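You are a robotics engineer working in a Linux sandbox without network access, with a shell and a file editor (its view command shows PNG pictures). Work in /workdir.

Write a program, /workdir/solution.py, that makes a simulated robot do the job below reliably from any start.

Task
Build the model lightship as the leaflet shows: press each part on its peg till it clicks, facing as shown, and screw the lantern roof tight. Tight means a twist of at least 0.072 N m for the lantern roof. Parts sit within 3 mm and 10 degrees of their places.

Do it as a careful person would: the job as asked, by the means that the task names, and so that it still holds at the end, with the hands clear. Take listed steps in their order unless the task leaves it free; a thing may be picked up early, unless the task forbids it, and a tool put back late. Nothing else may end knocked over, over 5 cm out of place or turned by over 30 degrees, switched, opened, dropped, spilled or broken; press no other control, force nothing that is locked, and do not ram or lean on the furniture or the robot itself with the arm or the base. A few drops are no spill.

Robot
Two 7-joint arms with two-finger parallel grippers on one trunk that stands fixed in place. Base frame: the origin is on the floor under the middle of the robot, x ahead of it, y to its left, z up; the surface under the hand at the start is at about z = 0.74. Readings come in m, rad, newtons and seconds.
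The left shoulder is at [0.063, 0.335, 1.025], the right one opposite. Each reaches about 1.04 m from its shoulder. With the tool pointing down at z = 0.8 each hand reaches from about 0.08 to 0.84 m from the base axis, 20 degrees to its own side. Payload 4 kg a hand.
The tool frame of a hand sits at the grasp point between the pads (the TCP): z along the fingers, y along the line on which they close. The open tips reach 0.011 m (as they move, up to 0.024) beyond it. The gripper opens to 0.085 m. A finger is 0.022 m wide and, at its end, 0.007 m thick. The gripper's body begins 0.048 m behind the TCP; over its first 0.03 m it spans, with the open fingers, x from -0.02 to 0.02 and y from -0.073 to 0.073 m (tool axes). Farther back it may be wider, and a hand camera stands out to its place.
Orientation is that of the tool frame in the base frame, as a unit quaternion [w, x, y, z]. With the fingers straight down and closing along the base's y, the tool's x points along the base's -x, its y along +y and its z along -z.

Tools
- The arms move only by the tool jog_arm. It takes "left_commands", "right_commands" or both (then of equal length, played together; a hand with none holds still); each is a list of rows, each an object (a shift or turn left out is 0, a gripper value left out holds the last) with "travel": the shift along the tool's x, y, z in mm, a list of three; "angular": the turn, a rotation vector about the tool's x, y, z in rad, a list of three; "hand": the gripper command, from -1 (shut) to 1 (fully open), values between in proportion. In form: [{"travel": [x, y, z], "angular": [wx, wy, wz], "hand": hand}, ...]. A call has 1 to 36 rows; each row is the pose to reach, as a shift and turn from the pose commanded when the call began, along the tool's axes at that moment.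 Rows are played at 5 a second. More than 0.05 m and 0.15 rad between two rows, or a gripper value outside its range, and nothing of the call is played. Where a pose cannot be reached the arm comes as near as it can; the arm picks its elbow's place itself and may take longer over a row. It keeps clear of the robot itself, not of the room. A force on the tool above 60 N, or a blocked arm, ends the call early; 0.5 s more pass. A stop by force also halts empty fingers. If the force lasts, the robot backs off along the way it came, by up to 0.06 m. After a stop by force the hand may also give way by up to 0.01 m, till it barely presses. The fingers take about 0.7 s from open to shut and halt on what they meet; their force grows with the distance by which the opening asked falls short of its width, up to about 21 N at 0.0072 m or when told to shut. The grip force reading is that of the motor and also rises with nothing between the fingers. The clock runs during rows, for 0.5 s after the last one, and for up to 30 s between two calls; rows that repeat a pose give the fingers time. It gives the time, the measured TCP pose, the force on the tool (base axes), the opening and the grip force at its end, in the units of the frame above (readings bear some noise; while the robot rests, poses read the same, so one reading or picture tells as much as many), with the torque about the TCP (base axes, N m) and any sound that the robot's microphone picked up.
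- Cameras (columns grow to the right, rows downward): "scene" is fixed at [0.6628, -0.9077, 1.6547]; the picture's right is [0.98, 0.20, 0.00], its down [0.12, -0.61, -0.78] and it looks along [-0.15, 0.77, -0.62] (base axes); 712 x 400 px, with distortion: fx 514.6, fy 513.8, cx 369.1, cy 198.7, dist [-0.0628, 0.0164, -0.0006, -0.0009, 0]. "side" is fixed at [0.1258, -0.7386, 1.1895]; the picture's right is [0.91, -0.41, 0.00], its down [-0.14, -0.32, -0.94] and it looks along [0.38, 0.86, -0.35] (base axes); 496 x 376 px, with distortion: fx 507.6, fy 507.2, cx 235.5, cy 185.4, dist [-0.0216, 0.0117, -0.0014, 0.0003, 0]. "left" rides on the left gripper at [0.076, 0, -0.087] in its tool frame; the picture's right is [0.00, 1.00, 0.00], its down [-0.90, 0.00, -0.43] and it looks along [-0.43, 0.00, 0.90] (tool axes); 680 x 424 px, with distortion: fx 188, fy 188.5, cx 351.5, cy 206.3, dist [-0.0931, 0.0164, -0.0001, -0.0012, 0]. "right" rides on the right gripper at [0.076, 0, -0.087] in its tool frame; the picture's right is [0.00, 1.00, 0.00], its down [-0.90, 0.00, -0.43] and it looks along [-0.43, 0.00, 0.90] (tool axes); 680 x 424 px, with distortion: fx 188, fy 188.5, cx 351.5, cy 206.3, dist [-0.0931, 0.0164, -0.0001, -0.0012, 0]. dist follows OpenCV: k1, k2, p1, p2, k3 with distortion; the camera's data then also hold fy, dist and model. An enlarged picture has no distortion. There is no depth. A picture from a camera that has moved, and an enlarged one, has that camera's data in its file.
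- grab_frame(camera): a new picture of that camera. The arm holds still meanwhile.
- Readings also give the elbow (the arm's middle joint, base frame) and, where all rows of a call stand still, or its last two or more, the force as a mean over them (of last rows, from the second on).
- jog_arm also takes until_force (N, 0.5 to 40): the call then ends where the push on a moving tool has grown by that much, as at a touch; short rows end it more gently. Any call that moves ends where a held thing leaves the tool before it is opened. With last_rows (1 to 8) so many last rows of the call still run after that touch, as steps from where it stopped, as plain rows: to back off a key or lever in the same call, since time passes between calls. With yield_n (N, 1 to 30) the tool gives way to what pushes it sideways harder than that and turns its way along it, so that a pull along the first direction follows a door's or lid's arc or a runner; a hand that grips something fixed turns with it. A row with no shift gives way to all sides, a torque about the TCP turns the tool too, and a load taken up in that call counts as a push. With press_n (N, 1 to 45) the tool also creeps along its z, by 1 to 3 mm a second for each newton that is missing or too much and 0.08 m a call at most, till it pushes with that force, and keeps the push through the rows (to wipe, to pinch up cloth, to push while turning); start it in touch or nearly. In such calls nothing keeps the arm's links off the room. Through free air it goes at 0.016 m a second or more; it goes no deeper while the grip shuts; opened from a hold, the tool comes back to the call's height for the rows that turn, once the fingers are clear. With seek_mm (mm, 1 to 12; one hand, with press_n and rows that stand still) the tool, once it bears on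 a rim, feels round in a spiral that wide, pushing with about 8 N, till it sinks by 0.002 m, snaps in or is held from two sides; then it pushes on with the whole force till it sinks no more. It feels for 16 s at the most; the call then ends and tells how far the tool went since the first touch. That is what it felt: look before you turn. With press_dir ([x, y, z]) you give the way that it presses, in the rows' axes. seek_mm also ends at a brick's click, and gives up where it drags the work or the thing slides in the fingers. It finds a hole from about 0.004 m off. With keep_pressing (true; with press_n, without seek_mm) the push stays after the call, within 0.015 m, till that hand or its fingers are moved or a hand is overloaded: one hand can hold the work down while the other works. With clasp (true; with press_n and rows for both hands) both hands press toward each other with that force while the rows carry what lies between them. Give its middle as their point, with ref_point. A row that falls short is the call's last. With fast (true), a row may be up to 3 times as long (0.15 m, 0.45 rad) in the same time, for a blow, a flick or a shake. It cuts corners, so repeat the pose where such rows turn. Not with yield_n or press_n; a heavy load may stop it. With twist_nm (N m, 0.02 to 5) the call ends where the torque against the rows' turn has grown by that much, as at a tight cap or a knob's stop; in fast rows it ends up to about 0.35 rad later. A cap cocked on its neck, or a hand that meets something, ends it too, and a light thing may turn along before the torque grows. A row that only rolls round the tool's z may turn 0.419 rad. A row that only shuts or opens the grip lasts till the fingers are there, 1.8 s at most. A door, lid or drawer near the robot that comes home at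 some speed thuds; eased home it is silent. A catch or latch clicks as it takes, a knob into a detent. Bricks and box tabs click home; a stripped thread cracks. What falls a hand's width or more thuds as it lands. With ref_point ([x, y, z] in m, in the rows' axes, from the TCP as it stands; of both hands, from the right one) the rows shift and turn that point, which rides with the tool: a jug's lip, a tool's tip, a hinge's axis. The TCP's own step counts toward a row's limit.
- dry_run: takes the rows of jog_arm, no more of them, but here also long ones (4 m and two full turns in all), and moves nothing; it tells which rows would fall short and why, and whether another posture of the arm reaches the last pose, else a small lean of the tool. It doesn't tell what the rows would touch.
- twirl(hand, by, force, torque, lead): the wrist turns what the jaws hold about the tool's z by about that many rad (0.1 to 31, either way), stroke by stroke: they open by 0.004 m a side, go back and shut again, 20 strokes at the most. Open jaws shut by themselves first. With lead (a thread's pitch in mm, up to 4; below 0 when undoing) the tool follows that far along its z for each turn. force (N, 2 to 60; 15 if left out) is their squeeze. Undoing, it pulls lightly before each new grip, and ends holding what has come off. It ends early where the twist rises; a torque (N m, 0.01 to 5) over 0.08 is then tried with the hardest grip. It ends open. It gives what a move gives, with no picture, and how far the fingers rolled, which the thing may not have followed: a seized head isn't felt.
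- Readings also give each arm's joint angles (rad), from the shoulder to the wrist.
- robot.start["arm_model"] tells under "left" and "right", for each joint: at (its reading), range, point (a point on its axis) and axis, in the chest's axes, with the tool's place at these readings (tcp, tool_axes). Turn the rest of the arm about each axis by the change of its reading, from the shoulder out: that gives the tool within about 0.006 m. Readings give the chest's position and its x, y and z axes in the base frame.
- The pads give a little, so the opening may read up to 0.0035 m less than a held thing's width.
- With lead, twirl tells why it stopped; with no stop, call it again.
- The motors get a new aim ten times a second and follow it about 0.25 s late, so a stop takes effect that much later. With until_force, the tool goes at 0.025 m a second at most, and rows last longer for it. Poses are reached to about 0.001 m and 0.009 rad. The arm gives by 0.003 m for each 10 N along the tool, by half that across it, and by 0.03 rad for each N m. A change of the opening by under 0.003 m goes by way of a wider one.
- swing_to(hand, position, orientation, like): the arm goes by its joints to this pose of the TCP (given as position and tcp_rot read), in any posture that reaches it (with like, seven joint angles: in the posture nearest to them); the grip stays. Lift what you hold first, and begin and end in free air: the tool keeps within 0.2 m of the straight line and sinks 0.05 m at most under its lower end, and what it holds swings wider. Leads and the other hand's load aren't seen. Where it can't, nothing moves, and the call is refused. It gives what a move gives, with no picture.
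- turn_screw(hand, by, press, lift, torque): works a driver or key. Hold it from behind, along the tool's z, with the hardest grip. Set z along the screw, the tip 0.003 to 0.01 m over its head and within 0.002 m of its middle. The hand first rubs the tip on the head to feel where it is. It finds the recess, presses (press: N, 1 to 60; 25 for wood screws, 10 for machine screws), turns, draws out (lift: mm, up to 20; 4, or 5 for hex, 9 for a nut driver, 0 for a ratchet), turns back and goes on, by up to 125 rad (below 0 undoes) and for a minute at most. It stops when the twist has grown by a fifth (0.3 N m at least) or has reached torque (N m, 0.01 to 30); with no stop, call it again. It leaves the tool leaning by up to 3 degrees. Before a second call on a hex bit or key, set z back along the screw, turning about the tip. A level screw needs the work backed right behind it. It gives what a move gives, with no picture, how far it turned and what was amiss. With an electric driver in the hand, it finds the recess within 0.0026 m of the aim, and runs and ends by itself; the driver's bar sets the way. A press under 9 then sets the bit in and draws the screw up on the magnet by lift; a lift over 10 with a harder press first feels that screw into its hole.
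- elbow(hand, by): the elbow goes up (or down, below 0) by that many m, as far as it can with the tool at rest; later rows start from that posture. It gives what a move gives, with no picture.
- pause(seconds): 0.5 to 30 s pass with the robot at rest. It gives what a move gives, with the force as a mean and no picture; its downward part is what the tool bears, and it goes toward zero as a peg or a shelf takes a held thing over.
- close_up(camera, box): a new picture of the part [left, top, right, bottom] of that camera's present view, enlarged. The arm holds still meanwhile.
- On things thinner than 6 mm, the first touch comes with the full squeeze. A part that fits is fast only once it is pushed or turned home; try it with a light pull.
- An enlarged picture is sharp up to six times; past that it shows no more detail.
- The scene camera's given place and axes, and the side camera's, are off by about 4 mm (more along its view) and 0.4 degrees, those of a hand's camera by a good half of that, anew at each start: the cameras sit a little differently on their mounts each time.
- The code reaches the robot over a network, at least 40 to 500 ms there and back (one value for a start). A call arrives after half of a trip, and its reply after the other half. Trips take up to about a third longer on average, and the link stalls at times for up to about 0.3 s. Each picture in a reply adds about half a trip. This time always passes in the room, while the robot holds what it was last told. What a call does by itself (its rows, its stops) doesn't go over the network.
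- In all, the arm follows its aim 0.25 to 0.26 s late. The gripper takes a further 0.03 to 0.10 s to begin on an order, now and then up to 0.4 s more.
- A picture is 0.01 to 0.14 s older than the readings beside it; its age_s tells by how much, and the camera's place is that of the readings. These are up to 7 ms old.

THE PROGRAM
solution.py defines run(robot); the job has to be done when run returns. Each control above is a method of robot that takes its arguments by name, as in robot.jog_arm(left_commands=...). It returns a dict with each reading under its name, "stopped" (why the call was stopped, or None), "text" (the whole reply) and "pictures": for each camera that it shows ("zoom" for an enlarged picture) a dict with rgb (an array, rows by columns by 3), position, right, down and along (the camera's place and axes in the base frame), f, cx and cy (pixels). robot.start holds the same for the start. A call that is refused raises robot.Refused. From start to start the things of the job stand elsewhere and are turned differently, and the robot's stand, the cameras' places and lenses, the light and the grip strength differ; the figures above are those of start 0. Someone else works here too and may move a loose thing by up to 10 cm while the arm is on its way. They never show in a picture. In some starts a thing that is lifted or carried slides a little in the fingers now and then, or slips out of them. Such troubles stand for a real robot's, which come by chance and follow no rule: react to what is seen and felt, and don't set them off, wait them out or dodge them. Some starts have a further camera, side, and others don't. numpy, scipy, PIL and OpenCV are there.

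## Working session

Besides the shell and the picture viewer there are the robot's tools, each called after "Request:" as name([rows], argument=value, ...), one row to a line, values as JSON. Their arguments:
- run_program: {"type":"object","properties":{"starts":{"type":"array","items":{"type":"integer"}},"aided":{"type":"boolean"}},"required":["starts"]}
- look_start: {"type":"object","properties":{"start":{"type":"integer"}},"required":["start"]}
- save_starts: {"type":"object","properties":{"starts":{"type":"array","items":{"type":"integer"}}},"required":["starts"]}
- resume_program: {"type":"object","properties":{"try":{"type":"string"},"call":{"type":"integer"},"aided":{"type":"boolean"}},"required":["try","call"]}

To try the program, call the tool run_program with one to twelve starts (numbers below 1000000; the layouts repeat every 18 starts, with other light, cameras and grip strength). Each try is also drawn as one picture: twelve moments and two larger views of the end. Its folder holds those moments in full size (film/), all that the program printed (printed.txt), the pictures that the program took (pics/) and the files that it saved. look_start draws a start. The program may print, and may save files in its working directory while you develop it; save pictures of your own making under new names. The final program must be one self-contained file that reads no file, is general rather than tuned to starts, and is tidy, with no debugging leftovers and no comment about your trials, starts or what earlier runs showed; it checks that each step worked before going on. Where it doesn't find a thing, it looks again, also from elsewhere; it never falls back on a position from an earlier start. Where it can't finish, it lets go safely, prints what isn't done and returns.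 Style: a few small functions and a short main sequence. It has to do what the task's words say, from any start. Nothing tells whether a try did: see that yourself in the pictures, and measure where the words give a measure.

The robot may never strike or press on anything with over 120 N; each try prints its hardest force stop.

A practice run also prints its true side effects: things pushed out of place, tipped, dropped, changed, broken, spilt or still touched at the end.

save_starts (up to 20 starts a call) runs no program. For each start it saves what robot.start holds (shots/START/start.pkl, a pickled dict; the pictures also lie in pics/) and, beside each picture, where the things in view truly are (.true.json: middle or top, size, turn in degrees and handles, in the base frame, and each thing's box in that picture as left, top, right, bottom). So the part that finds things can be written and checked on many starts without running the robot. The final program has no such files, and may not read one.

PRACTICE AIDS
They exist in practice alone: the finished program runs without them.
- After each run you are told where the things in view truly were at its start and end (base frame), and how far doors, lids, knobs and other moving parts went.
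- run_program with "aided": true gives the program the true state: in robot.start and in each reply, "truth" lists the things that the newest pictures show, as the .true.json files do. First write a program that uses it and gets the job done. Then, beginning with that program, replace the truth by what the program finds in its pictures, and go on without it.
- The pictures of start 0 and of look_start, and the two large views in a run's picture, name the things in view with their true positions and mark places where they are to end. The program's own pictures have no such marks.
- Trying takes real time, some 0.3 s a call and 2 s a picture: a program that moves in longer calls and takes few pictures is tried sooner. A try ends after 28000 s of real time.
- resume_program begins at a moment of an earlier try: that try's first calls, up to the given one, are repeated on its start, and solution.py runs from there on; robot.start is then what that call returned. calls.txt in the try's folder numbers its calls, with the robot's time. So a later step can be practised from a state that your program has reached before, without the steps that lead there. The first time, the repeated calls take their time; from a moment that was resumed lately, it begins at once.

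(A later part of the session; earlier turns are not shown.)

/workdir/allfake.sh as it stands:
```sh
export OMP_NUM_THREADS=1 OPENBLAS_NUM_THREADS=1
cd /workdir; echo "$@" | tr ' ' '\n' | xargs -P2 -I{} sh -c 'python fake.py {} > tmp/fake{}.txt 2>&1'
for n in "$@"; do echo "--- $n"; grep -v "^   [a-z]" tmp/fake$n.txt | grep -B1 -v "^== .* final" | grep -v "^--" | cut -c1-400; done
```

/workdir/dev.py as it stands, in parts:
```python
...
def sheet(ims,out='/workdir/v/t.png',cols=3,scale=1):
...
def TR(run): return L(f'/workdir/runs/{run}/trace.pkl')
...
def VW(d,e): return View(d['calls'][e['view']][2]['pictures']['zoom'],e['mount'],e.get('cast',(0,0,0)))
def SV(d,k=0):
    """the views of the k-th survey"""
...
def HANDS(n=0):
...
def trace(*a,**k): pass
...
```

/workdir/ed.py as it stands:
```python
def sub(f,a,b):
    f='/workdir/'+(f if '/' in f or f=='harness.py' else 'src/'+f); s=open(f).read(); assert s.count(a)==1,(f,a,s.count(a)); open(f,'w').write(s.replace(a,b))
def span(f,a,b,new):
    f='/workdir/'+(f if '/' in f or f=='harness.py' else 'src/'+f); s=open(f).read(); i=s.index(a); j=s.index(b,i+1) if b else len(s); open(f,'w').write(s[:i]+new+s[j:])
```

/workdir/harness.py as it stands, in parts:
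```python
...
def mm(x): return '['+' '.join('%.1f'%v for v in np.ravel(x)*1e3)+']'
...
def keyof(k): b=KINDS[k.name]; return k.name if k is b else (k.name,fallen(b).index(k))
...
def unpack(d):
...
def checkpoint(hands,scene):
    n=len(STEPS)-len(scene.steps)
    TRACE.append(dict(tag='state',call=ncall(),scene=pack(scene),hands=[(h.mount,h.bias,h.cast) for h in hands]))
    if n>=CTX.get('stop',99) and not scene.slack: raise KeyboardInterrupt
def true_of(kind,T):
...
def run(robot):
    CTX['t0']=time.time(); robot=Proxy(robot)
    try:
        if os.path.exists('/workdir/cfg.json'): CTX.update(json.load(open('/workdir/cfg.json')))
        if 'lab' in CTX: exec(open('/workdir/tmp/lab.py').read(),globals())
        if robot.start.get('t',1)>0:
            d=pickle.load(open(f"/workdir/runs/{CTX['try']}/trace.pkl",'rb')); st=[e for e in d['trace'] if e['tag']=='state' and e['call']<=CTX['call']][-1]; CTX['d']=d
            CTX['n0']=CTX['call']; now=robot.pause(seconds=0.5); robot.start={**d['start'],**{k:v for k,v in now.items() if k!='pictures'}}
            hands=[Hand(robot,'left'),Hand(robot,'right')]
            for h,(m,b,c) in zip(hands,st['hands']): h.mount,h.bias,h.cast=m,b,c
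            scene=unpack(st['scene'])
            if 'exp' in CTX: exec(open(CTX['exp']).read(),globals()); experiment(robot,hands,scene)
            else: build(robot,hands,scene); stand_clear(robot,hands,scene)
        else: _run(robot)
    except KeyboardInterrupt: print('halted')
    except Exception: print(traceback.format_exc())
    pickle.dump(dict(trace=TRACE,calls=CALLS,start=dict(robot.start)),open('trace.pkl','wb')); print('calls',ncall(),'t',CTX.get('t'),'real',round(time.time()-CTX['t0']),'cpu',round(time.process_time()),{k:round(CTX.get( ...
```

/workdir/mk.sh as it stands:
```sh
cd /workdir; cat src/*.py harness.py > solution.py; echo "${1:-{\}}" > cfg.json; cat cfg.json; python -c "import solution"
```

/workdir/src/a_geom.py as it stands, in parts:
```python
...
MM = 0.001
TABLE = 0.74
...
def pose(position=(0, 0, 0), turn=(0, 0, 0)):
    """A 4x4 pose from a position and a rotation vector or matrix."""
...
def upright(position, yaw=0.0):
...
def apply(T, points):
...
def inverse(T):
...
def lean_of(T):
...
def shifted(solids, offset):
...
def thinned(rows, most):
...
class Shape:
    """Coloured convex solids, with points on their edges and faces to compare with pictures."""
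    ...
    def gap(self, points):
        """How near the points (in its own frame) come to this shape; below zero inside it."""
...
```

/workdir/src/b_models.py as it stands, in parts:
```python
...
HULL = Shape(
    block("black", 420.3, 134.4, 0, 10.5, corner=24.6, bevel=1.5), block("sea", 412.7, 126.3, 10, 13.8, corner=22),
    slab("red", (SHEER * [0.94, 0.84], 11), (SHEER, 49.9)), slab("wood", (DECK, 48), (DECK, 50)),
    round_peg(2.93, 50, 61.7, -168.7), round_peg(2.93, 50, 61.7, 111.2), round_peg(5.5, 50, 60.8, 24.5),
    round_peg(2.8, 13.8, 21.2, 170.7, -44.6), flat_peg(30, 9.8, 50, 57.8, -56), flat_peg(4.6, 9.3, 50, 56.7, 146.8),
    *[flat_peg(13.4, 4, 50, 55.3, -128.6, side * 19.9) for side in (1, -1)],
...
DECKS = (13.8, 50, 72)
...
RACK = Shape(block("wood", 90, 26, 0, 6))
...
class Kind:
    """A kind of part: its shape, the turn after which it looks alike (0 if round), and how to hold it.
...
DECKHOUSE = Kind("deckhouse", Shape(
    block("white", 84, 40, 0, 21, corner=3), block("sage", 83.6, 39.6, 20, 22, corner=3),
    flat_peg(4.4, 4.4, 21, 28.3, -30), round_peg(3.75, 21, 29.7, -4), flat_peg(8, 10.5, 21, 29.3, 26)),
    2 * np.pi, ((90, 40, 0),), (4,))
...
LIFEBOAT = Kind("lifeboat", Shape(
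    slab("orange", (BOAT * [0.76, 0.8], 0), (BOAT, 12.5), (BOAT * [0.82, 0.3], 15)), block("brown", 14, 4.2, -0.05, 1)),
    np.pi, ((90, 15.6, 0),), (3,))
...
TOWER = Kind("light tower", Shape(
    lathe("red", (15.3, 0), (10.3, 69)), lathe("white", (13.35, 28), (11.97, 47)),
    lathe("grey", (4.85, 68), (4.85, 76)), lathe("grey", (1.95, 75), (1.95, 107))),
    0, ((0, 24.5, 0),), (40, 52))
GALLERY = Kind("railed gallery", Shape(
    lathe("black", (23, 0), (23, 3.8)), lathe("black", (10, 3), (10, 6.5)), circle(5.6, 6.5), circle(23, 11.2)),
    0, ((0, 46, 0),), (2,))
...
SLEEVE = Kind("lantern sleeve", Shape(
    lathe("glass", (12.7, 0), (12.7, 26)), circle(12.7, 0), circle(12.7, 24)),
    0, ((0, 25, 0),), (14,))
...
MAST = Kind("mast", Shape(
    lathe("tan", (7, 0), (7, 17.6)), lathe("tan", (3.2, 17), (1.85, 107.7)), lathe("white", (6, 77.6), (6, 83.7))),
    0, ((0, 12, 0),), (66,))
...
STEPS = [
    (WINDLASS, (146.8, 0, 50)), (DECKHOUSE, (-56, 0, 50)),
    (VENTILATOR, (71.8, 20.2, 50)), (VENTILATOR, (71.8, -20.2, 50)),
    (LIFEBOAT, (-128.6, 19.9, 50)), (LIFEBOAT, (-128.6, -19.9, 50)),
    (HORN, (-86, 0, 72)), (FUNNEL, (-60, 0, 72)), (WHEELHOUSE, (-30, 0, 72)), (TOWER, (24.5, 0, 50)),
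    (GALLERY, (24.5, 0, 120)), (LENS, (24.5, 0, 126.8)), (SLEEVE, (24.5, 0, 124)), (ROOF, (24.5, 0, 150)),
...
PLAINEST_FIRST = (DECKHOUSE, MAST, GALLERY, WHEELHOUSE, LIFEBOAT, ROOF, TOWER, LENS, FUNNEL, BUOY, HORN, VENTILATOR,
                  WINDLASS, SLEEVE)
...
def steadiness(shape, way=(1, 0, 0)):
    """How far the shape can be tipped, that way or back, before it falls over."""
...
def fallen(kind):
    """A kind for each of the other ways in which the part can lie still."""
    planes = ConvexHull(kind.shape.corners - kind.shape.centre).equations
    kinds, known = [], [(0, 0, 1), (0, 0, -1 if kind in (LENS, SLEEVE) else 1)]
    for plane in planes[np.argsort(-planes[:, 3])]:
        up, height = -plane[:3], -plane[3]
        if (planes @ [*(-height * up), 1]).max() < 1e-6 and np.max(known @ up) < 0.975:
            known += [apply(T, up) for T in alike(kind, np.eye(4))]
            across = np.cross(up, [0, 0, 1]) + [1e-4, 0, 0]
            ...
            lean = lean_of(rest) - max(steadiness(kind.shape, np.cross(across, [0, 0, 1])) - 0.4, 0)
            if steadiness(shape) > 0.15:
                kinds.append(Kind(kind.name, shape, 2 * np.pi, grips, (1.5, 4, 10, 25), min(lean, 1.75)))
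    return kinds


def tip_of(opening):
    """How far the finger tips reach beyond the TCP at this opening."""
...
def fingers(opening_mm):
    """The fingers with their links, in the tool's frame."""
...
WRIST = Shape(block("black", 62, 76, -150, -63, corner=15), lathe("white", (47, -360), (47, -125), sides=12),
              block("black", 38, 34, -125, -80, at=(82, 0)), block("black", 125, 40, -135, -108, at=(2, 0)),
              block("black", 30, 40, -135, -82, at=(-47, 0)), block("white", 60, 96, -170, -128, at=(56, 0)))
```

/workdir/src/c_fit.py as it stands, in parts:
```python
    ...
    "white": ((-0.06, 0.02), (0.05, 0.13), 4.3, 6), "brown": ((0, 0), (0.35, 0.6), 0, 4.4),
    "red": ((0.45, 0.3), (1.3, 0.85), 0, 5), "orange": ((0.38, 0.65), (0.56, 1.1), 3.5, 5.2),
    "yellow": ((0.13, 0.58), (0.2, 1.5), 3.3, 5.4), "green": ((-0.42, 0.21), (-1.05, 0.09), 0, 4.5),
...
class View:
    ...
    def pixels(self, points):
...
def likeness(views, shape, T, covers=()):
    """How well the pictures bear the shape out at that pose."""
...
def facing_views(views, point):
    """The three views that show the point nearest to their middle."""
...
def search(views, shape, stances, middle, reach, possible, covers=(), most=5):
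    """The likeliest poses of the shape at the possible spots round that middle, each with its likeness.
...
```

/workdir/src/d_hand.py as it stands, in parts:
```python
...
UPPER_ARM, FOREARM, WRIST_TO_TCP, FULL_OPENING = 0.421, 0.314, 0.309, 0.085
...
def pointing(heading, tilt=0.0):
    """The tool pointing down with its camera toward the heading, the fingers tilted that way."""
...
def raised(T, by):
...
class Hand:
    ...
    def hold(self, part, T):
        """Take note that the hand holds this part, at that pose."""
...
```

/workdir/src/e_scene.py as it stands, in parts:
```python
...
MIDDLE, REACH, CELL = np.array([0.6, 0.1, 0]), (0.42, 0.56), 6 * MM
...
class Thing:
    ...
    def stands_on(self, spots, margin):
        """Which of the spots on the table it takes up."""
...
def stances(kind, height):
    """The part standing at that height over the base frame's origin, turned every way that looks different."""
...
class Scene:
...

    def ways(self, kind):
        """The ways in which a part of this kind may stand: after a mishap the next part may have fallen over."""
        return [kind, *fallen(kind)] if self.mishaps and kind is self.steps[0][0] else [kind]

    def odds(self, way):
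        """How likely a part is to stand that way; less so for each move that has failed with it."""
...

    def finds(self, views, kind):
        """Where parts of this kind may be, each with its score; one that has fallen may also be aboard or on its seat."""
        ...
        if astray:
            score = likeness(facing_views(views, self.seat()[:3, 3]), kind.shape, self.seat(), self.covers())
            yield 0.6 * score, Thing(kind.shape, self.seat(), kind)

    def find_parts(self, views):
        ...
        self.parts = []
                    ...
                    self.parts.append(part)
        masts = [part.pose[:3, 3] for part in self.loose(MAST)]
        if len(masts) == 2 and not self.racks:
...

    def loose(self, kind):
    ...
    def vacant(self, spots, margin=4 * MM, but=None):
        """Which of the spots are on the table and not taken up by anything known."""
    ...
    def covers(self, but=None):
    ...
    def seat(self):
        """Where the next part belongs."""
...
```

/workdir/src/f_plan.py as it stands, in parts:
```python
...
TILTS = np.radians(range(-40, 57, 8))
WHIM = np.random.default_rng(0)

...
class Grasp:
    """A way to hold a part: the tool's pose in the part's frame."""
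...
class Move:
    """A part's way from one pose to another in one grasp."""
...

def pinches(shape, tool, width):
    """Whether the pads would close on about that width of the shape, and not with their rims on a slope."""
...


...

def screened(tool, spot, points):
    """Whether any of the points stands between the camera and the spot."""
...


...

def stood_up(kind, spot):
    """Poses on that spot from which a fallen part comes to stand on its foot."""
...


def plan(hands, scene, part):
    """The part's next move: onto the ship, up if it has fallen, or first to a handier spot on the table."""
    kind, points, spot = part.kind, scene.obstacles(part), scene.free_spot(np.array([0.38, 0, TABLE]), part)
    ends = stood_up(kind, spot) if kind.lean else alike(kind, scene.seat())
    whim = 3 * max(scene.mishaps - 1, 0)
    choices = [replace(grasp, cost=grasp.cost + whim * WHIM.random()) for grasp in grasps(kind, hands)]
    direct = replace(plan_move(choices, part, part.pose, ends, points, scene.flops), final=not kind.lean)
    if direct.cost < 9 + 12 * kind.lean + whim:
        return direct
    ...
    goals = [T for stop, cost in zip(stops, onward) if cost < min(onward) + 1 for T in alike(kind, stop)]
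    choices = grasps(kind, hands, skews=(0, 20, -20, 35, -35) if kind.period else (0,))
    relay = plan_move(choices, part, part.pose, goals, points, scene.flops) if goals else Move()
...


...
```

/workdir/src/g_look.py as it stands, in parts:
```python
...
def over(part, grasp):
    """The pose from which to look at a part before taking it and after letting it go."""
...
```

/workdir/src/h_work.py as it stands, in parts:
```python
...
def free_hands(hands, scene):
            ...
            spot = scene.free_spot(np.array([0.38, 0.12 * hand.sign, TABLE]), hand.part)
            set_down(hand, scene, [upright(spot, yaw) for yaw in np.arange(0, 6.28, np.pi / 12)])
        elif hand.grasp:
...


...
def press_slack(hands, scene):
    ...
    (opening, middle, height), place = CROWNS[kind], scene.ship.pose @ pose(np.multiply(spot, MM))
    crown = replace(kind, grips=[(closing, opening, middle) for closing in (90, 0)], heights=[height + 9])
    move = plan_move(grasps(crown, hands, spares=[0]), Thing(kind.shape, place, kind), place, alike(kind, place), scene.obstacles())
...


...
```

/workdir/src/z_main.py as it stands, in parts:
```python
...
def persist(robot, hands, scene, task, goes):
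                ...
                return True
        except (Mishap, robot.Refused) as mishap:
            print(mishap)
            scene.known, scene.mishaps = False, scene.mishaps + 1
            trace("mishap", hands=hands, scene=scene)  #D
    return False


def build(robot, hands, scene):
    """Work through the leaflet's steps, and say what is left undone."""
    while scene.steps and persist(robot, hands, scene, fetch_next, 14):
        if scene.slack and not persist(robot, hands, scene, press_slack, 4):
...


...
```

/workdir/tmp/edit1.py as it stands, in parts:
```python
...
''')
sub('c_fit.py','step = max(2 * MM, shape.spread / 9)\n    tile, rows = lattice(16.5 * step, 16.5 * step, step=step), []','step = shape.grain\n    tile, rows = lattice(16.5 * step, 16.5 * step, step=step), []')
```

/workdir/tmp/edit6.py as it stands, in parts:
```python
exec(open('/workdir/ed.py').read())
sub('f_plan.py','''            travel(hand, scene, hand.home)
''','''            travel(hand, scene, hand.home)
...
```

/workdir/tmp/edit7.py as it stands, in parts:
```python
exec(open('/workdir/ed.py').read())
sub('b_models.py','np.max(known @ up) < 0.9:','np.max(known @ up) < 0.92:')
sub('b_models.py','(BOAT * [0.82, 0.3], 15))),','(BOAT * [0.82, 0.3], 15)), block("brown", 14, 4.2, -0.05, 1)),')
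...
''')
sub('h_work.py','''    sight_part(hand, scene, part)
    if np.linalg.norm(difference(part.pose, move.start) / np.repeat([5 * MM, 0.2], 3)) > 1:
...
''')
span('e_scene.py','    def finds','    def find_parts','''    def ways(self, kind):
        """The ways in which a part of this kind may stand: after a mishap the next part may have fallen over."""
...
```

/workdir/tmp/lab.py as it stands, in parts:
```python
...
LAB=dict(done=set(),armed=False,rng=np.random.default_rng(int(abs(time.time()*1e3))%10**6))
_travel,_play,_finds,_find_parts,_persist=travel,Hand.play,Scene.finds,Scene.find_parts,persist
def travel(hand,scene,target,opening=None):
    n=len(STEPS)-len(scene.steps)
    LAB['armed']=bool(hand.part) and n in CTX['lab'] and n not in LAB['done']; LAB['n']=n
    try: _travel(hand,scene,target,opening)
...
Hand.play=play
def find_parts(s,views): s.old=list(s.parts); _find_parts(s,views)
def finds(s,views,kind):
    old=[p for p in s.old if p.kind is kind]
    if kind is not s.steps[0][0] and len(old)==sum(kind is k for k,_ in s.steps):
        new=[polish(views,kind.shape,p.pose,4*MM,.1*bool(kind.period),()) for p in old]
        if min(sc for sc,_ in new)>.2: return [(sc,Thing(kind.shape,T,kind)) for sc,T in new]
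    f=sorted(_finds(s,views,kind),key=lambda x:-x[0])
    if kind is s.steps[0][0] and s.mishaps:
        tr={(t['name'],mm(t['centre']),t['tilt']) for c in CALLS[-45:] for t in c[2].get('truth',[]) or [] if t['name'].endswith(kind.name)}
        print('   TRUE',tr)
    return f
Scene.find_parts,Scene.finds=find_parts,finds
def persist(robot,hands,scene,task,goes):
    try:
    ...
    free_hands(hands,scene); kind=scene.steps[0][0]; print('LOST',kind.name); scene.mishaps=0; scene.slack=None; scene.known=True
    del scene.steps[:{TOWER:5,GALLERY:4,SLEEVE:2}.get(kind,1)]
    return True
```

```bash
cd /workdir && export OMP_NUM_THREADS=1 OPENBLAS_NUM_THREADS=1; cat > tmp/ed1.py <<'EOF'
from ed import *
sub('b_models.py','''            if steadiness(shape) > 0.15:
                kinds.append(Kind(kind.name, shape, 2 * np.pi, grips, (1.5, 4, 10, 25), min(lean, 1.75)))
''','''            if lean > 1.75:
                lean = 1.75 if kind in (GALLERY, DECKHOUSE) else 1.2
            if steadiness(shape) > 0.15:
                heights = (1.5, *np.arange(4, shape.high[2] / MM - 8, 6))
                kinds.append(Kind(kind.name, shape, 2 * np.pi, grips, heights, lean))
''')
span('f_plan.py','def pinches','def screened','''def pinch_cost(kind, tool, width):
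    """What speaks against this hold of a fallen part: pads that miss it, close on a slope, or meet the table later."""
    x, y, z = apply(inverse(tool), thinned(np.vstack([kind.shape.skin[:, :3], kind.shape.edges[:, :3]]), 1500)).T
    depth = np.minimum(11 * MM - np.abs(x), tip_of(width) - z)
    outer, inner = (np.ptp(np.r_[0, y[depth > margin]]) for margin in (0, 2.5 * MM))
    if inner < max(0.8 * width, 9 * MM):
        return np.inf
    grounded = meets_table(stood_up(kind, (0, 0, TABLE)) @ tool, width)
    return 8 * (outer > inner + 0.6 * MM) + 9 * grounded


@lru_cache(maxsize=None)
def holds(kind, skew, side, tilt):
    """The cost, tool pose, width and span of the kind's grips at those angles; of a fallen part's only the best."""
    found = []
    for (rank, (closing, width, middle)), height in product(enumerate(kind.grips), kind.heights):
        turn = pointing(np.radians(closing + skew + side), tilt)
        tip = turn @ [8 * np.sin(tilt), 0, 5] + [middle, 0, 0]
        tip[2] = height + 11 * abs(np.sin(tilt))
        tool = pose(tip * MM - turn[:, 2] * tip_of(width * MM), turn)
        span = 2 * np.abs(kind.shape.corners @ turn[:, 1]).max() if skew or kind.lean else width * MM
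        cost = 0.3 * abs(skew) + 12 * abs(tilt) + 0.1 * (height - kind.heights[0])
        cost += 0.3 * rank + pinch_cost(kind, tool, width * MM) if kind.lean else 6 * rank
        if cost < np.inf and WRIST.gap(apply(inverse(tool), kind.shape.edges[::5, :3])) > 3 * MM:
            found.append((cost, tool, width * MM, span))
    return sorted(found, key=itemgetter(0))[:1] if kind.lean else found


def grasps(kind, hands, skews=(0,), spares=(14, 7)):
    """The kind's grips, with the fingers tilted about their closing line or skewed about the upright (in degrees)."""
    for hand, skew, side, tilt, spare in product(hands, skews, (90, -90) if kind.period else (90,), TILTS, spares):
        for cost, tool, width, span in holds(kind, skew, side, tilt):
            if span + spare * MM < FULL_OPENING:
                yield Grasp(hand, tool, (0.65 * width, span + 4 * MM), span + spare * MM, cost + 0.2 * (spares[0] - spare))


def meets_table(tool, opening):
    jaws = fingers(round(opening / MM))
    return min(apply(tool, jaws.corners)[:, 2].min(), apply(tool, WRIST.corners)[:, 2].min() - 5 * MM) < TABLE - MM


def room(tool, opening, points):
    """How far the hand, in this pose, keeps from the points; none if it meets the table."""
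    if meets_table(tool, opening):
        return 0
    local = apply(inverse(tool), points)
    local = local[(np.abs(local[:, :2]) < 0.13).all(1) & (local[:, 2] < 0.05)]
    return min(fingers(round(opening / MM)).gap(local), WRIST.gap(local))


''')
span('f_plan.py','def stood_up','def plan(','''def stood_up(kind, spot, yaw=0.0):
    """The pose on that spot from which a fallen part comes to stand on its foot."""
    turn = pose(turn=(0, -kind.lean, 0))
    return upright(spot, yaw) @ raised(turn, -apply(turn, kind.shape.corners)[:, 2].min())


''')
sub('f_plan.py','ends = stood_up(kind, spot) if kind.lean','ends = [stood_up(kind, spot, yaw) for yaw in YAWS] if kind.lean')
sub('f_plan.py','WHIM = np','SKEWS = (0, 20, -20, 35, -35, 60, -60, 90)\nYAWS = np.radians(range(0, 360, 15))\nWHIM = np')
sub('f_plan.py','skews=(0, 20, -20, 35, -35) if','skews=SKEWS if')
sub('h_work.py','for yaw in np.arange(0, 6.28, np.pi / 12)])','for yaw in YAWS])')
sub('h_work.py','grips=[(closing, opening, middle) for closing in (90, 0)], heights=[height + 9])','grips=((90, opening, middle), (0, opening, middle)), heights=(height + 9,))')
span('e_scene.py','    def ways(self, kind)','    def odds','''    def ways(self, kind):
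        """The ways in which a part of this kind may stand: after a mishap it may have fallen over."""
        return [kind, *fallen(kind)] if self.mishaps or self.flops else [kind]

''')
span('e_scene.py','    def finds(self','        masts = [','''    def scan(self, views, ways, floors):
        """Where a part may stand in one of those ways on one of those floors, each find with its score."""
        for way, floor in product(ways, floors):
            aboard = floor > RACK.high[2]
            possible = partial(self.aboard, floor) if aboard else self.vacant
            for score, T in search(views, way.shape, stances(way, TABLE + floor), MIDDLE, REACH, possible, most=4):
                if aboard:
                    score = 0.8 * min(score, self.shows(views, way.shape, T))
                yield score * self.odds(way), Thing(way.shape, T, way)

    def shows(self, views, shape, T):
        """How well the pictures bear out a shape at that pose, beside what is built already."""
        return likeness(facing_views(views, T[:3, 3]), shape, T, [(self.ship.shape, self.ship.pose)])

    def finds(self, views, kind, count):
        """Where parts of this kind may be: standing, else fallen, and the next part even aboard or on its seat."""
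        ways, is_next = self.ways(kind), kind is self.steps[0][0]
        finds = list(self.scan(views, [kind], [0] + [RACK.high[2]] * (kind is MAST)))
        if sum(score > 0.35 for score, _ in finds) < count or (is_next and self.flops):
            finds += self.scan(views, ways[1:], [0])
        if is_next and self.mishaps and sum(score > 0.35 for score, _ in finds) < 3 * count:
            finds += self.scan(views, ways, np.multiply(DECKS, MM))
            finds.append((0.6 * self.shows(views, kind.shape, self.seat()), Thing(kind.shape, self.seat(), kind)))
        return finds

    def find_parts(self, views):
        """Search for all the parts still to be mounted; a find that a closer look did not bear out ranks low."""
        self.parts = []
        for kind in PLAINEST_FIRST:
            count = sum(kind is wanted for wanted, _ in self.steps)
            finds = [(score * 0.4 ** sum(map(part.resembles, self.false_finds)), part)
                     for score, part in (self.finds(views, kind, count) if count else ()) if score > 0.1 * 0.85 ** self.mishaps]
            trace("finds", finds=finds)  #D
            for _, part in sorted(finds, key=itemgetter(0), reverse=True):
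                if len(self.loose(kind)) < count and not any(twin.stands_on(part.pose[:3, 3], 0) for twin in self.loose(kind)):
                    self.parts.append(part)
''')
sub('e_scene.py',' and sum(score > 0.35 for score, _ in finds) < 3 * count:',':')
EOF
PYTHONPATH=. python tmp/ed1.py; cat > tmp/w4.py <<'EOF'
exec(open('dev.py').read())
hands=HANDS()
for r in sys.argv[1:]:
    d=TR(r); seen=set()
    for e in d['trace']:
        if e['tag']!='state': continue
        sc=unpack(e['scene'])
        if not sc.steps: continue
        for p in sc.loose(sc.steps[0][0]):
            key=(keyof(p.kind),*(p.pose[:3,3]*50).round())
            if key in seen or not(p.kind.lean or p.pose[2,3]>.75) or p.pose[2,3]>.78: continue
            seen.add(key); t0=time.time(); m=plan(hands,sc,p); g=m.grasp
            print(r,e['call'],keyof(p.kind),p.pose[:3,3],'%.0fs'%(time.time()-t0),*([] if g is None else ['cost %.1f'%m.cost,g.hand.side,'up' if lean_of(m.goal)>.5 else 'final' if m.final else 'relay','tilt %.0f'%np.degrees(np.pi-lean_of(g.tool)),'skew %.0f'%np.degrees(np.arcsin(g.tool[0,1])),'tip',apply(g.tool,[0,0,.024])*1e3,g.opening]),flush=True)
EOF
(timeout 500 python tmp/w4.py 026_start30 > tmp/a.txt 2>&1 & timeout 500 python tmp/w4.py 026_start31 > tmp/b.txt 2>&1; wait); cat tmp/a.txt tmp/b.txt
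```

```text
026_start30 98 ('windlass', 0) [0.308 0.325 0.74 ] 10s cost 24.2 left relay tilt 8 skew 0 tip [1.374 0.    3.681] 0.038000999879994994
026_start30 145 ('windlass', 0) [0.28  0.337 0.74 ] 7s cost 32.1 left relay tilt 8 skew 20 tip [ 1.271 -0.584  3.681] 0.04425971778825844
026_start30 164 ('windlass', 0) [ 0.25 -0.09  0.74] 0s cost 9.7 left up tilt 8 skew 0 tip [ 0.46  -0.     3.681] 0.038000999879995
026_start30 306 ('ventilator', 0) [0.381 0.373 0.74 ] 1s cost 9.8 left up tilt 24 skew 0 tip [ 0.142 -0.     6.924] 0.02953573076244418
026_start30 400 ('ventilator', 1) [0.257 0.29  0.74 ] 25s cost 46.8 left relay tilt 24 skew 35 tip [10.972 -2.628  6.927] 0.04622934543931922
026_start31 97 ('windlass', 0) [0.675 0.011 0.74 ] 23s cost 44.4 left relay tilt 0 skew -60 tip [-0.333  0.     2.157] 0.0385150495401488
026_start31 234 ('ventilator', 0) [0.689 0.267 0.74 ] 4s cost 17.1 left up tilt 32 skew 0 tip [-8.464 -0.     8.217] 0.022535730762444178
026_start31 320 ('ventilator', 1) [0.68  0.183 0.74 ] 29s cost 41.9 left relay tilt 0 skew -60 tip [-0.274  0.     2.546] 0.05201265979758
026_start31 339 ('ventilator', 1) [0.371 0.061 0.74 ] 1s cost 12.9 right up tilt 32 skew 0 tip [-8.462 -0.     8.221] 0.029536237122380266
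026_start31 466 lifeboat [0.59  0.297 0.754] 8s cost 30.0 left relay tilt 8 skew 60 tip [ 0.828 -1.434  5.547] 0.05409793808954285
```

```bash
cd /workdir && export OMP_NUM_THREADS=1 OPENBLAS_NUM_THREADS=1; cat > tmp/ed1.py <<'EOF'
from ed import *
span('f_plan.py','def pinch_cost','@lru','''def pinch_cost(shape, tool, width):
    """What speaks against a grip of that width in this pose: pads that miss the shape, or close on a slope."""
    x, y, z = apply(inverse(tool), thinned(np.vstack([shape.skin[:, :3], shape.edges[:, :3]]), 1500)).T
    depth = np.minimum(11 * MM - np.abs(x), tip_of(width) - z)
    outer, inner = (np.ptp(np.r_[0, y[depth > margin]]) for margin in (0, 2.5 * MM))
    return 8 * (outer > inner + 0.6 * MM) if inner > max(0.8 * width, 9 * MM) else np.inf


''')
sub('f_plan.py','pinch_cost(kind, tool','pinch_cost(kind.shape, tool')
sub('f_plan.py','''    """The cost, tool pose, width and span of the kind's grips at those angles; of a fallen part's only the best."""
''','''    """The cost, tool pose, width and span of the kind's grips at those angles.

    Of a fallen part's many grips, these are the best and the best in which it can be stood up.
    """
''')
sub('f_plan.py','''    return sorted(found, key=itemgetter(0))[:1] if kind.lean else found
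''','''    found.sort(key=itemgetter(0))
    clear = [hold for hold in found if not meets_table(stood_up(kind, (0, 0, TABLE)) @ hold[1], hold[2])]
    return found[:1] + [hold for hold in clear[:1] if hold is not found[0]] if kind.lean else found
''')
EOF
PYTHONPATH=. python tmp/ed1.py
cat > tmp/w5.py <<'EOF'
exec(open('dev.py').read())
# redo the k-th survey's search
r=sys.argv[1]; d=TR(r); ev=[e for e in d['trace'] if e['tag']=='scene']
def trace(tag,**k):
    if tag=='finds' and k['finds']:
        f=sorted(k['finds'],key=lambda x:-x[0])
        if f[0][0]<.4 or any(p.kind.lean for _,p in f): print('  %.0fs'%(time.time()-t0),' '.join(f'{s:.2f} {keyof(p.kind)} {(p.pose[:3,3]*1e3).round()}' for s,p in f[:6]),flush=True)
for k in map(int,sys.argv[2:]):
    sc=unpack(ev[k]['scene']); sc.mishaps=1; sc.flops=[Move(part=Thing(HULL,None,DECKHOUSE))]; t0=time.time(); print('survey',k,sc.steps[0][0].name)
    if r=='026_start30' and k>5: sc.ship.shape=Shape(*HULL.solids,*[s for i,(kk,p) in enumerate(STEPS[:5]) if i!=3 and i<len(STEPS)-len(sc.steps) for s in shifted(kk.shape.solids,p)])
    sc.find_parts(SV(d,k)); print([(keyof(p.kind),(p.pose[:3,3]*1e3).round()) for p in sc.parts if p.kind.lean or p.pose[2,3]>.75])
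EOF
( (timeout 560 python tmp/w5.py 026_start30 7; ) > tmp/a.txt 2>&1 & (timeout 200 python tmp/w4.py 026_start30 026_start31; timeout 360 python tmp/w5.py 026_start30 1) > tmp/b.txt 2>&1; wait); cat tmp/a.txt tmp/b.txt
```

```text
survey 7 lifeboat
  50s 0.55 lifeboat [507. 203. 790.] 0.27 ('lifeboat', 1) [507. 199. 790.] 0.27 ('lifeboat', 1) [507. 199. 790.] 0.24 ('lifeboat', 2) [506. 200. 790.] 0.16 ('lifeboat', 0) [507. 201. 790.] 0.10 ('lifeboat', 2) [505. 196. 790.]
  59s 0.40 buoy [257. 176. 740.]
  96s 0.42 ('fog horn', 1) [289. 322. 740.] 0.34 ('fog horn', 6) [288. 320. 740.] 0.29 ('fog horn', 2) [288. 320. 740.] 0.23 ('fog horn', 5) [288. 319. 740.] 0.22 ('fog horn', 0) [287. 317. 740.] 0.21 ('fog horn', 3) [290. 322. 740.]
  131s 0.35 lantern sleeve [376.  30. 740.] 0.18 ('lantern sleeve', 0) [375.  29. 740.] 0.11 ('lantern sleeve', 0) [189. 463. 740.] 0.09 lantern sleeve [ 273. -394.  740.]
[('lifeboat', array([507., 203., 790.])), (('fog horn', 1), array([289., 322., 740.]))]
026_start30 98 ('windlass', 0) [0.308 0.325 0.74 ] 28s cost 15.2 left relay tilt 8 skew 0 tip [1.374 0.    3.681] 0.038000999879994994
026_start30 145 ('windlass', 0) [0.28  0.337 0.74 ] 22s cost 22.3 left relay tilt 8 skew 20 tip [ 1.271 -0.584  3.681] 0.04425971778825844
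026_start30 164 ('windlass', 0) [ 0.25 -0.09  0.74] 1s cost 7.8 left up tilt 8 skew 0 tip [ 0.46  -0.     3.681] 0.038000999879995
026_start30 306 ('ventilator', 0) [0.381 0.373 0.74 ] 2s cost 9.8 left up tilt 24 skew 0 tip [ 0.142 -0.     6.924] 0.02953573076244418
026_start30 400 ('ventilator', 1) [0.257 0.29  0.74 ] 28s cost 45.5 left relay tilt 24 skew 60 tip [-2.565 -3.967  6.93 ] 0.05201265979758001
026_start31 97 ('windlass', 0) [0.675 0.011 0.74 ] 55s cost 35.4 left relay tilt 0 skew -60 tip [-0.333  0.     2.157] 0.0385150495401488
026_start31 234 ('ventilator', 0) [0.689 0.267 0.74 ] 4s cost 17.1 left up tilt 32 skew 0 tip [-8.464 -0.     8.217] 0.022535730762444178
026_start31 320 ('ventilator', 1) [0.68  0.183 0.74 ] 29s cost 32.9 left relay tilt 0 skew -60 tip [-0.274  0.     2.546] 0.05201265979758
026_start31 339 ('ventilator', 1) [0.371 0.061 0.74 ] 3s cost 12.9 right up tilt 32 skew 0 tip [-8.462 -0.     8.221] 0.029536237122380266
026_start31 466 lifeboat [0.59  0.297 0.754] 11s cost 30.0 left relay tilt 8 skew 60 tip [ 0.828 -1.434  5.547] 0.05409793808954285
survey 1 windlass
  97s 0.35 ('fog horn', 1) [284. 288. 740.] 0.29 ('fog horn', 0) [280. 289. 740.] 0.26 ('fog horn', 6) [282. 289. 740.] 0.26 ('fog horn', 2) [283. 288. 740.] 0.22 ('fog horn', 3) [283. 290. 740.] 0.21 ('fog horn', 4) [284. 287. 740.]
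  167s 0.31 ('windlass', 0) [308. 325. 740.] 0.28 windlass [308. 325. 740.] 0.15 ('windlass', 1) [310. 321. 740.] 0.10 ('windlass', 0) [183. 460. 740.] 0.09 windlass [202.  28. 740.]
  200s 0.34 lantern sleeve [375.  30. 740.] 0.18 ('lantern sleeve', 0) [375.  29. 740.] 0.15 ('lantern sleeve', 0) [ 652. -311.  740.] 0.09 lantern sleeve [ 273. -394.  740.]
[(('fog horn', 1), array([284., 288., 740.])), (('windlass', 0), array([308., 325., 740.]))]
```

```bash
cd /workdir && export OMP_NUM_THREADS=1 OPENBLAS_NUM_THREADS=1; cat > tmp/w6.py <<'EOF'
exec(open('dev.py').read())
d=TR('026_start30'); views=SV(d,7); p=np.array([.327,.151,.747]); ims=[]
for v in facing_views(views,p):
    c=v.pixels(p).round().astype(int); ims.append(cv2.resize(cv2.getRectSubPix(v.rgb,(100,100),tuple(map(float,c))),None,fx=3.5,fy=3.5,interpolation=cv2.INTER_CUBIC))
for w in [LIFEBOAT,*fallen(LIFEBOAT)]:
    f=search(views,w.shape,stances(w,TABLE),p*[1,1,0],(0,0),lambda s:np.linalg.norm(s[:,:2]-p[:2],axis=1)<.03,most=1); print([(round(s,2),T[:3,3]) for s,T in f])
ev=[e for e in d['trace'] if e['tag']=='scene'][7]; sc=unpack(ev['scene']); print(sc.vacant(p[None]),[(q.kind.name,q.pose[:2,3]) for q in sc.parts])
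d=TR('026_start31'); e=[e for e in d['trace'] if e['tag']=='plan' and e['call']==320][0]; print(e['grasp'],apply(e['grasp'],[0,0,.024]))
for e in [e for e in d['trace'] if e['tag']=='pre' and e['call'] in range(320,335) or e['tag']=='pre' and e['call'] in range(97,110)]: ims.append(VW(d,e).rgb[40:390,165:515])
sheet(ims,cols=5,scale=.8)
EOF
python tmp/w6.py
```

```text
[]
[]
[]
[]
[ True] [('mast', array([ 0.443, -0.188])), ('mast', array([ 0.507, -0.188])), ('railed gallery', array([ 0.309, -0.175])), ('wheelhouse', array([0.325, 0.247])), ('lifeboat', array([0.507, 0.203])), ('lantern roof', array([ 0.295, -0.007])), ('light tower', array([0.379, 0.11 ])), ('beacon lens', array([ 0.345, -0.033])), ('funnel', array([0.325, 0.341])), ('buoy', array([0.257, 0.176])), ('fog horn', array([0.287, 0.322])), ('lantern sleeve', array([0.375, 0.03 ]))]
[[-1.     0.     0.    -0.018]
 [ 0.     1.     0.    -0.   ]
 [ 0.     0.    -1.     0.027]
 [ 0.     0.     0.     1.   ]] [-0.018  0.     0.003]
```

View /workdir/v/t.png

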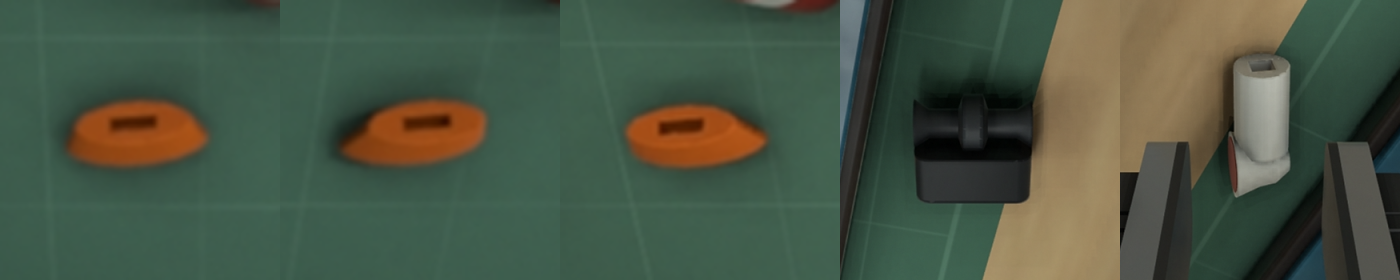

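```bash
cd /workdir && export OMP_NUM_THREADS=1 OPENBLAS_NUM_THREADS=1; cat > tmp/w6.py <<'EOF'
exec(open('dev.py').read())
d=TR('026_start30'); views=SV(d,7); p=np.array([.327,.151,.747])
for views,p in((views,p),(SV(d,0),np.array([.31,.09,.75])),(SV(d,0),np.array([.294,-.009,.752]))):
  for v in facing_views(views,p):
    c=v.pixels(p).round().astype(int); ch=v.chroma[c[1]-25:c[1]+25,c[0]-25:c[0]+25].reshape(-1,3); ch=ch[ch[:,0]>.3]; print(np.percentile(ch,[20,50,80],axis=0).round(2).tolist())
  print()
EOF
python tmp/w6.py
```

```text
[[0.56, 0.93, 4.27], [0.67, 1.24, 4.35], [0.68, 1.33, 4.39]]
[[0.57, 0.96, 4.2], [0.66, 1.25, 4.33], [0.68, 1.32, 4.38]]
[[0.57, 0.98, 4.31], [0.67, 1.25, 4.38], [0.68, 1.34, 4.41]]

[[0.41, 0.75, 4.6], [0.43, 0.83, 4.73], [0.46, 0.9, 4.82]]
[[0.42, 0.81, 4.64], [0.45, 0.89, 4.75], [0.47, 0.96, 4.8]]
[[0.42, 0.78, 4.51], [0.44, 0.84, 4.69], [0.46, 0.89, 4.78]]

[[0.89, 0.57, 4.07], [1.13, 0.7, 4.18], [1.19, 0.75, 4.3]]
[[0.86, 0.55, 4.0], [1.09, 0.69, 4.06], [1.16, 0.74, 4.31]]
[[0.9, 0.57, 4.09], [1.06, 0.66, 4.23], [1.17, 0.73, 4.36]]
```

```bash
cd /workdir && export OMP_NUM_THREADS=1 OPENBLAS_NUM_THREADS=1; cat > tmp/ed1.py <<'EOF'
from ed import *
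sub('c_fit.py','"orange": ((0.38, 0.65), (0.56, 1.1), 3.5, 5.2)','"orange": ((0.38, 0.65), (0.69, 1.4), 3.5, 5.2)')
span('f_plan.py','''    Of a fallen part's many''','''    """
    found = []''','''    Of a fallen part's many grips, these are the best on each stretch and the best in which it can be stood up.
''')
span('f_plan.py','''    found.sort(key''','def grasps','''    if not kind.lean:
        return found
    found.sort(key=itemgetter(0), reverse=True)
    clear = [hold for hold in found if not meets_table(stood_up(kind, (0, 0, TABLE)) @ hold[1], hold[2])]
    return [*{hold[1][0, 3] // (9 * MM): hold for hold in found}.values(), *clear[-1:]]


''')
sub('f_plan.py','''    choices = [replace(grasp, cost=grasp.cost + whim * WHIM.random()) for grasp in grasps(kind, hands)]
''','''    choices = [replace(grasp, cost=grasp.cost + whim * WHIM.random()) for grasp in grasps(kind, hands)
               if not meets_table(ends[0] @ grasp.tool, grasp.opening)]
''')
span('e_scene.py','''                if aboard:''','''    def finds''','''                if not aboard or self.ship.shape.gap(apply(inverse(self.ship.pose) @ T, [way.shape.middle])) > 3 * MM:
                    yield score * self.odds(way) * (0.8 if aboard else 1), Thing(way.shape, T, way)

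''')
sub('e_scene.py','''            finds.append((0.6 * self.shows(views, kind.shape, self.seat()), Thing(kind.shape, self.seat(), kind)))
''','''            score = likeness(facing_views(views, self.seat()[:3, 3]), kind.shape, self.seat(), self.covers())
            finds.append((0.6 * score, Thing(kind.shape, self.seat(), kind)))
''')
sub('z_main.py','''        except (Mishap, robot.Refused) as mishap:
            print(mishap)
            scene.known, scene.mishaps = False, scene.mishaps + 1
            trace("mishap", hands=hands, scene=scene)  #D
''','''        except (Mishap, robot.Refused) as mishap:
            print(mishap)
            scene.known, scene.mishaps = False, scene.mishaps + 1
            trace("mishap", hands=hands, scene=scene)  #D
            if scene.mishaps > MOST_MISHAPS:
                break
''')
sub('z_main.py','def persist','MOST_MISHAPS = 7\n\n\ndef persist')
sub('z_main.py','fetch_next, 14)','fetch_next, 20)')
sub('harness.py',"    if n>=CTX.get('stop',99)","    if time.time()-CTX['t0']>CTX.get('cap',1e9): CTX['stop']=0; raise KeyboardInterrupt\n    if n>=CTX.get('stop',99)")
sub('harness.py',"        if 'lab' in CTX: exec(","        CTX['start']=os.path.basename(os.getcwd()); CTX['robot']=robot\n        if 'lab' in CTX: exec(")
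span('tmp/lab.py','def find_parts','Scene.find_parts,','''def find_parts(s,views): s.old=list(s.parts); _find_parts(s,views)
_search=search
def search(views,shape,stances,middle,reach,possible,*a,**k):
    near=LAB.get('near')
    return _search(views,shape,stances,middle,reach,possible if near is None else lambda sp:possible(sp)&(cKDTree(near).query(sp[:,:2])[0]<.05),*a,**k)
def finds(s,views,kind,count):
    tr={(t['name'],*t['centre'],t['tilt']) for c in [c for c in CALLS if c[0]=='close_up'][-16:] for t in c[2].get('truth',[]) or [] if t['name'].endswith(kind.name)}
    if kind is s.steps[0][0] and s.mishaps: print('   TRUE',[(mm(t[1:4]),t[4]) for t in tr])
    LAB['near']=np.array([t[1:3] for t in tr]) if tr and kind is not MAST else None
    try: return _finds(s,views,kind,count)
    finally: LAB['near']=None
''')
sub('tmp/lab.py',"_travel,_play","""_me=CTX['lab'][int(CTX['robot'].start['right_position'][0]*1e4==CTX.get('key',0)*1e4)] if 0 else None
import fcntl
with open('/workdir/tmp/labturn','a+') as f_:
    fcntl.flock(f_,fcntl.LOCK_EX); f_.seek(0); turn_=len(f_.read()); f_.write('x')
order_=CTX['lab'][turn_%len(CTX['lab'])]; all_=list(STEPS); STEPS[:]=[all_[abs(i)] for i in order_]+[s for i,s in enumerate(all_) if i not in map(abs,order_)]
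CTX['drop']=[k for k,i in enumerate(order_) if i>=0]; CTX['stop']=len(order_); print('ORDER',order_)
_travel,_play""")
sub('tmp/lab.py',"_me=CTX['lab'][int(CTX['robot'].start['right_position'][0]*1e4==CTX.get('key',0)*1e4)] if 0 else None\n","")
sub('tmp/lab.py',"n in CTX['lab'] and","n in CTX['drop'] and")
sub('tmp/lab.py',"    del scene.steps[:{TOWER:5,GALLERY:4,SLEEVE:2}.get(kind,1)]\n","    del scene.steps[0]\n    if kind in(TOWER,GALLERY,SLEEVE): return False\n")
EOF
PYTHONPATH=. python tmp/ed1.py; cat tmp/lab.py | sed -n 1,12p
( (timeout 260 python tmp/w5.py 026_start30 7; ) > tmp/a.txt 2>&1 & (timeout 260 python tmp/w4.py 026_start31 026_start30) > tmp/b.txt 2>&1; wait); cat tmp/a.txt tmp/b.txt
```

```text
# drop lab: let go of the chosen parts in mid-carry
LAB=dict(done=set(),armed=False,rng=np.random.default_rng(int(abs(time.time()*1e3))%10**6))
import fcntl
with open('/workdir/tmp/labturn','a+') as f_:
    fcntl.flock(f_,fcntl.LOCK_EX); f_.seek(0); turn_=len(f_.read()); f_.write('x')
order_=CTX['lab'][turn_%len(CTX['lab'])]; all_=list(STEPS); STEPS[:]=[all_[abs(i)] for i in order_]+[s for i,s in enumerate(all_) if i not in map(abs,order_)]
CTX['drop']=[k for k,i in enumerate(order_) if i>=0]; CTX['stop']=len(order_); print('ORDER',order_)
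_travel,_play,_finds,_find_parts,_persist=travel,Hand.play,Scene.finds,Scene.find_parts,persist
def travel(hand,scene,target,opening=None):
    n=len(STEPS)-len(scene.steps)
    LAB['armed']=bool(hand.part) and n in CTX['drop'] and n not in LAB['done']; LAB['n']=n
    try: _travel(hand,scene,target,opening)
survey 7 lifeboat
  57s 0.58 lifeboat [327. 152. 740.] 0.50 ('lifeboat', 2) [328. 152. 740.] 0.42 ('lifeboat', 0) [328. 151. 740.] 0.37 ('lifeboat', 1) [327. 152. 740.] 0.18 lifeboat [329. 140. 740.] 0.14 ('lifeboat', 0) [328. 138. 740.]
  64s 0.40 buoy [257. 176. 740.]
  109s 0.42 ('fog horn', 1) [289. 322. 740.] 0.34 ('fog horn', 6) [288. 320. 740.] 0.29 ('fog horn', 2) [288. 320. 740.] 0.23 ('fog horn', 5) [288. 319. 740.] 0.22 ('fog horn', 0) [287. 317. 740.] 0.21 ('fog horn', 3) [290. 322. 740.]
  148s 0.35 lantern sleeve [376.  30. 740.] 0.18 ('lantern sleeve', 0) [375.  29. 740.] 0.11 ('lantern sleeve', 0) [189. 463. 740.] 0.09 lantern sleeve [ 273. -394.  740.]
[(('fog horn', 1), array([289., 322., 740.]))]
026_start31 97 ('windlass', 0) [0.675 0.011 0.74 ] 56s cost 35.4 left relay tilt 0 skew -60 tip [-0.333  0.     2.157] 0.0385150495401488
026_start31 234 ('ventilator', 0) [0.689 0.267 0.74 ] 4s cost 17.1 left up tilt 32 skew 0 tip [-8.464 -0.     8.217] 0.022535730762444178
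026_start31 320 ('ventilator', 1) [0.68  0.183 0.74 ] 30s cost 23.0 left relay tilt 0 skew 0 tip [-12.774   0.      2.578] 0.022536237122380263
026_start31 339 ('ventilator', 1) [0.371 0.061 0.74 ] 1s cost 12.9 right up tilt 32 skew 0 tip [-8.462 -0.     8.221] 0.029536237122380266
026_start31 466 lifeboat [0.59  0.297 0.754] 11s cost 30.0 left relay tilt 8 skew 60 tip [ 0.828 -1.434  5.547] 0.05409793808954285
026_start30 98 ('windlass', 0) [0.308 0.325 0.74 ] 7s cost 15.2 left relay tilt 8 skew 0 tip [1.374 0.    3.681] 0.038000999879994994
026_start30 145 ('windlass', 0) [0.28  0.337 0.74 ] 7s cost 19.1 left relay tilt 16 skew 0 tip [7.984 0.    5.163] 0.031000999879995005
026_start30 164 ('windlass', 0) [ 0.25 -0.09  0.74] 0s cost 8.2 left up tilt 8 skew 0 tip [ 0.46  -0.     3.681] 0.038000999879995
026_start30 306 ('ventilator', 0) [0.381 0.373 0.74 ] 1s cost 9.8 left up tilt 24 skew 0 tip [ 0.142 -0.     6.924] 0.02953573076244418
026_start30 400 ('ventilator', 1) [0.257 0.29  0.74 ] 13s cost 32.3 left relay tilt 32 skew 0 tip [-23.448  -0.      8.243] 0.022536237122380266
```

```bash
cd /workdir && export OMP_NUM_THREADS=1 OPENBLAS_NUM_THREADS=1; bash mk.sh '{"halt":2}' && bash allfake.sh 14 15 && rm -f tmp/labturn && bash mk.sh '{"halt":2,"cap":2600,"lab":[[15,9,10,11,12,13],[14,-1,6,7,8,4]]}'
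```

```text
{"halt":2}
--- 14
== 16 mast call 438 t 727.4 real 36 right final cost 0.1 tilt 0.0 w [12.0 26.0] head 30.0 45.0 at [442.2 -139.7]
calls 467 t 786.0 real 37 cpu 38 {'jog_arm': 1, 'close_up': 0, 'pause': 0, 'twirl': 0, 'swing_to': 0, 'elbow': 0} max elbow y 0.43458952933819545
--- 15
== 15 mast call 422 t 695.7 real 23 left final cost 2.7 tilt 0.0 w [12.0 26.0] head -45.0 -1.0 at [493.7 -189.3]
      strain left 1.06 [ 0.49 -0.19  1.02]
      strain left 1.06 [ 0.49 -0.19  1.02]
== 16 mast call 449 t 747.7 real 25 right final cost 0.1 tilt 0.0 w [12.0 26.0] head 15.0 29.0 at [558.0 -189.4]
calls 478 t 806.7 real 27 cpu 28 {'jog_arm': 1, 'close_up': 0, 'pause': 0, 'twirl': 0, 'swing_to': 0, 'elbow': 0} max elbow y 0.3853497091109218
{"halt":2,"cap":2600,"lab":[[15,9,10,11,12,13],[14,-1,6,7,8,4]]}
```

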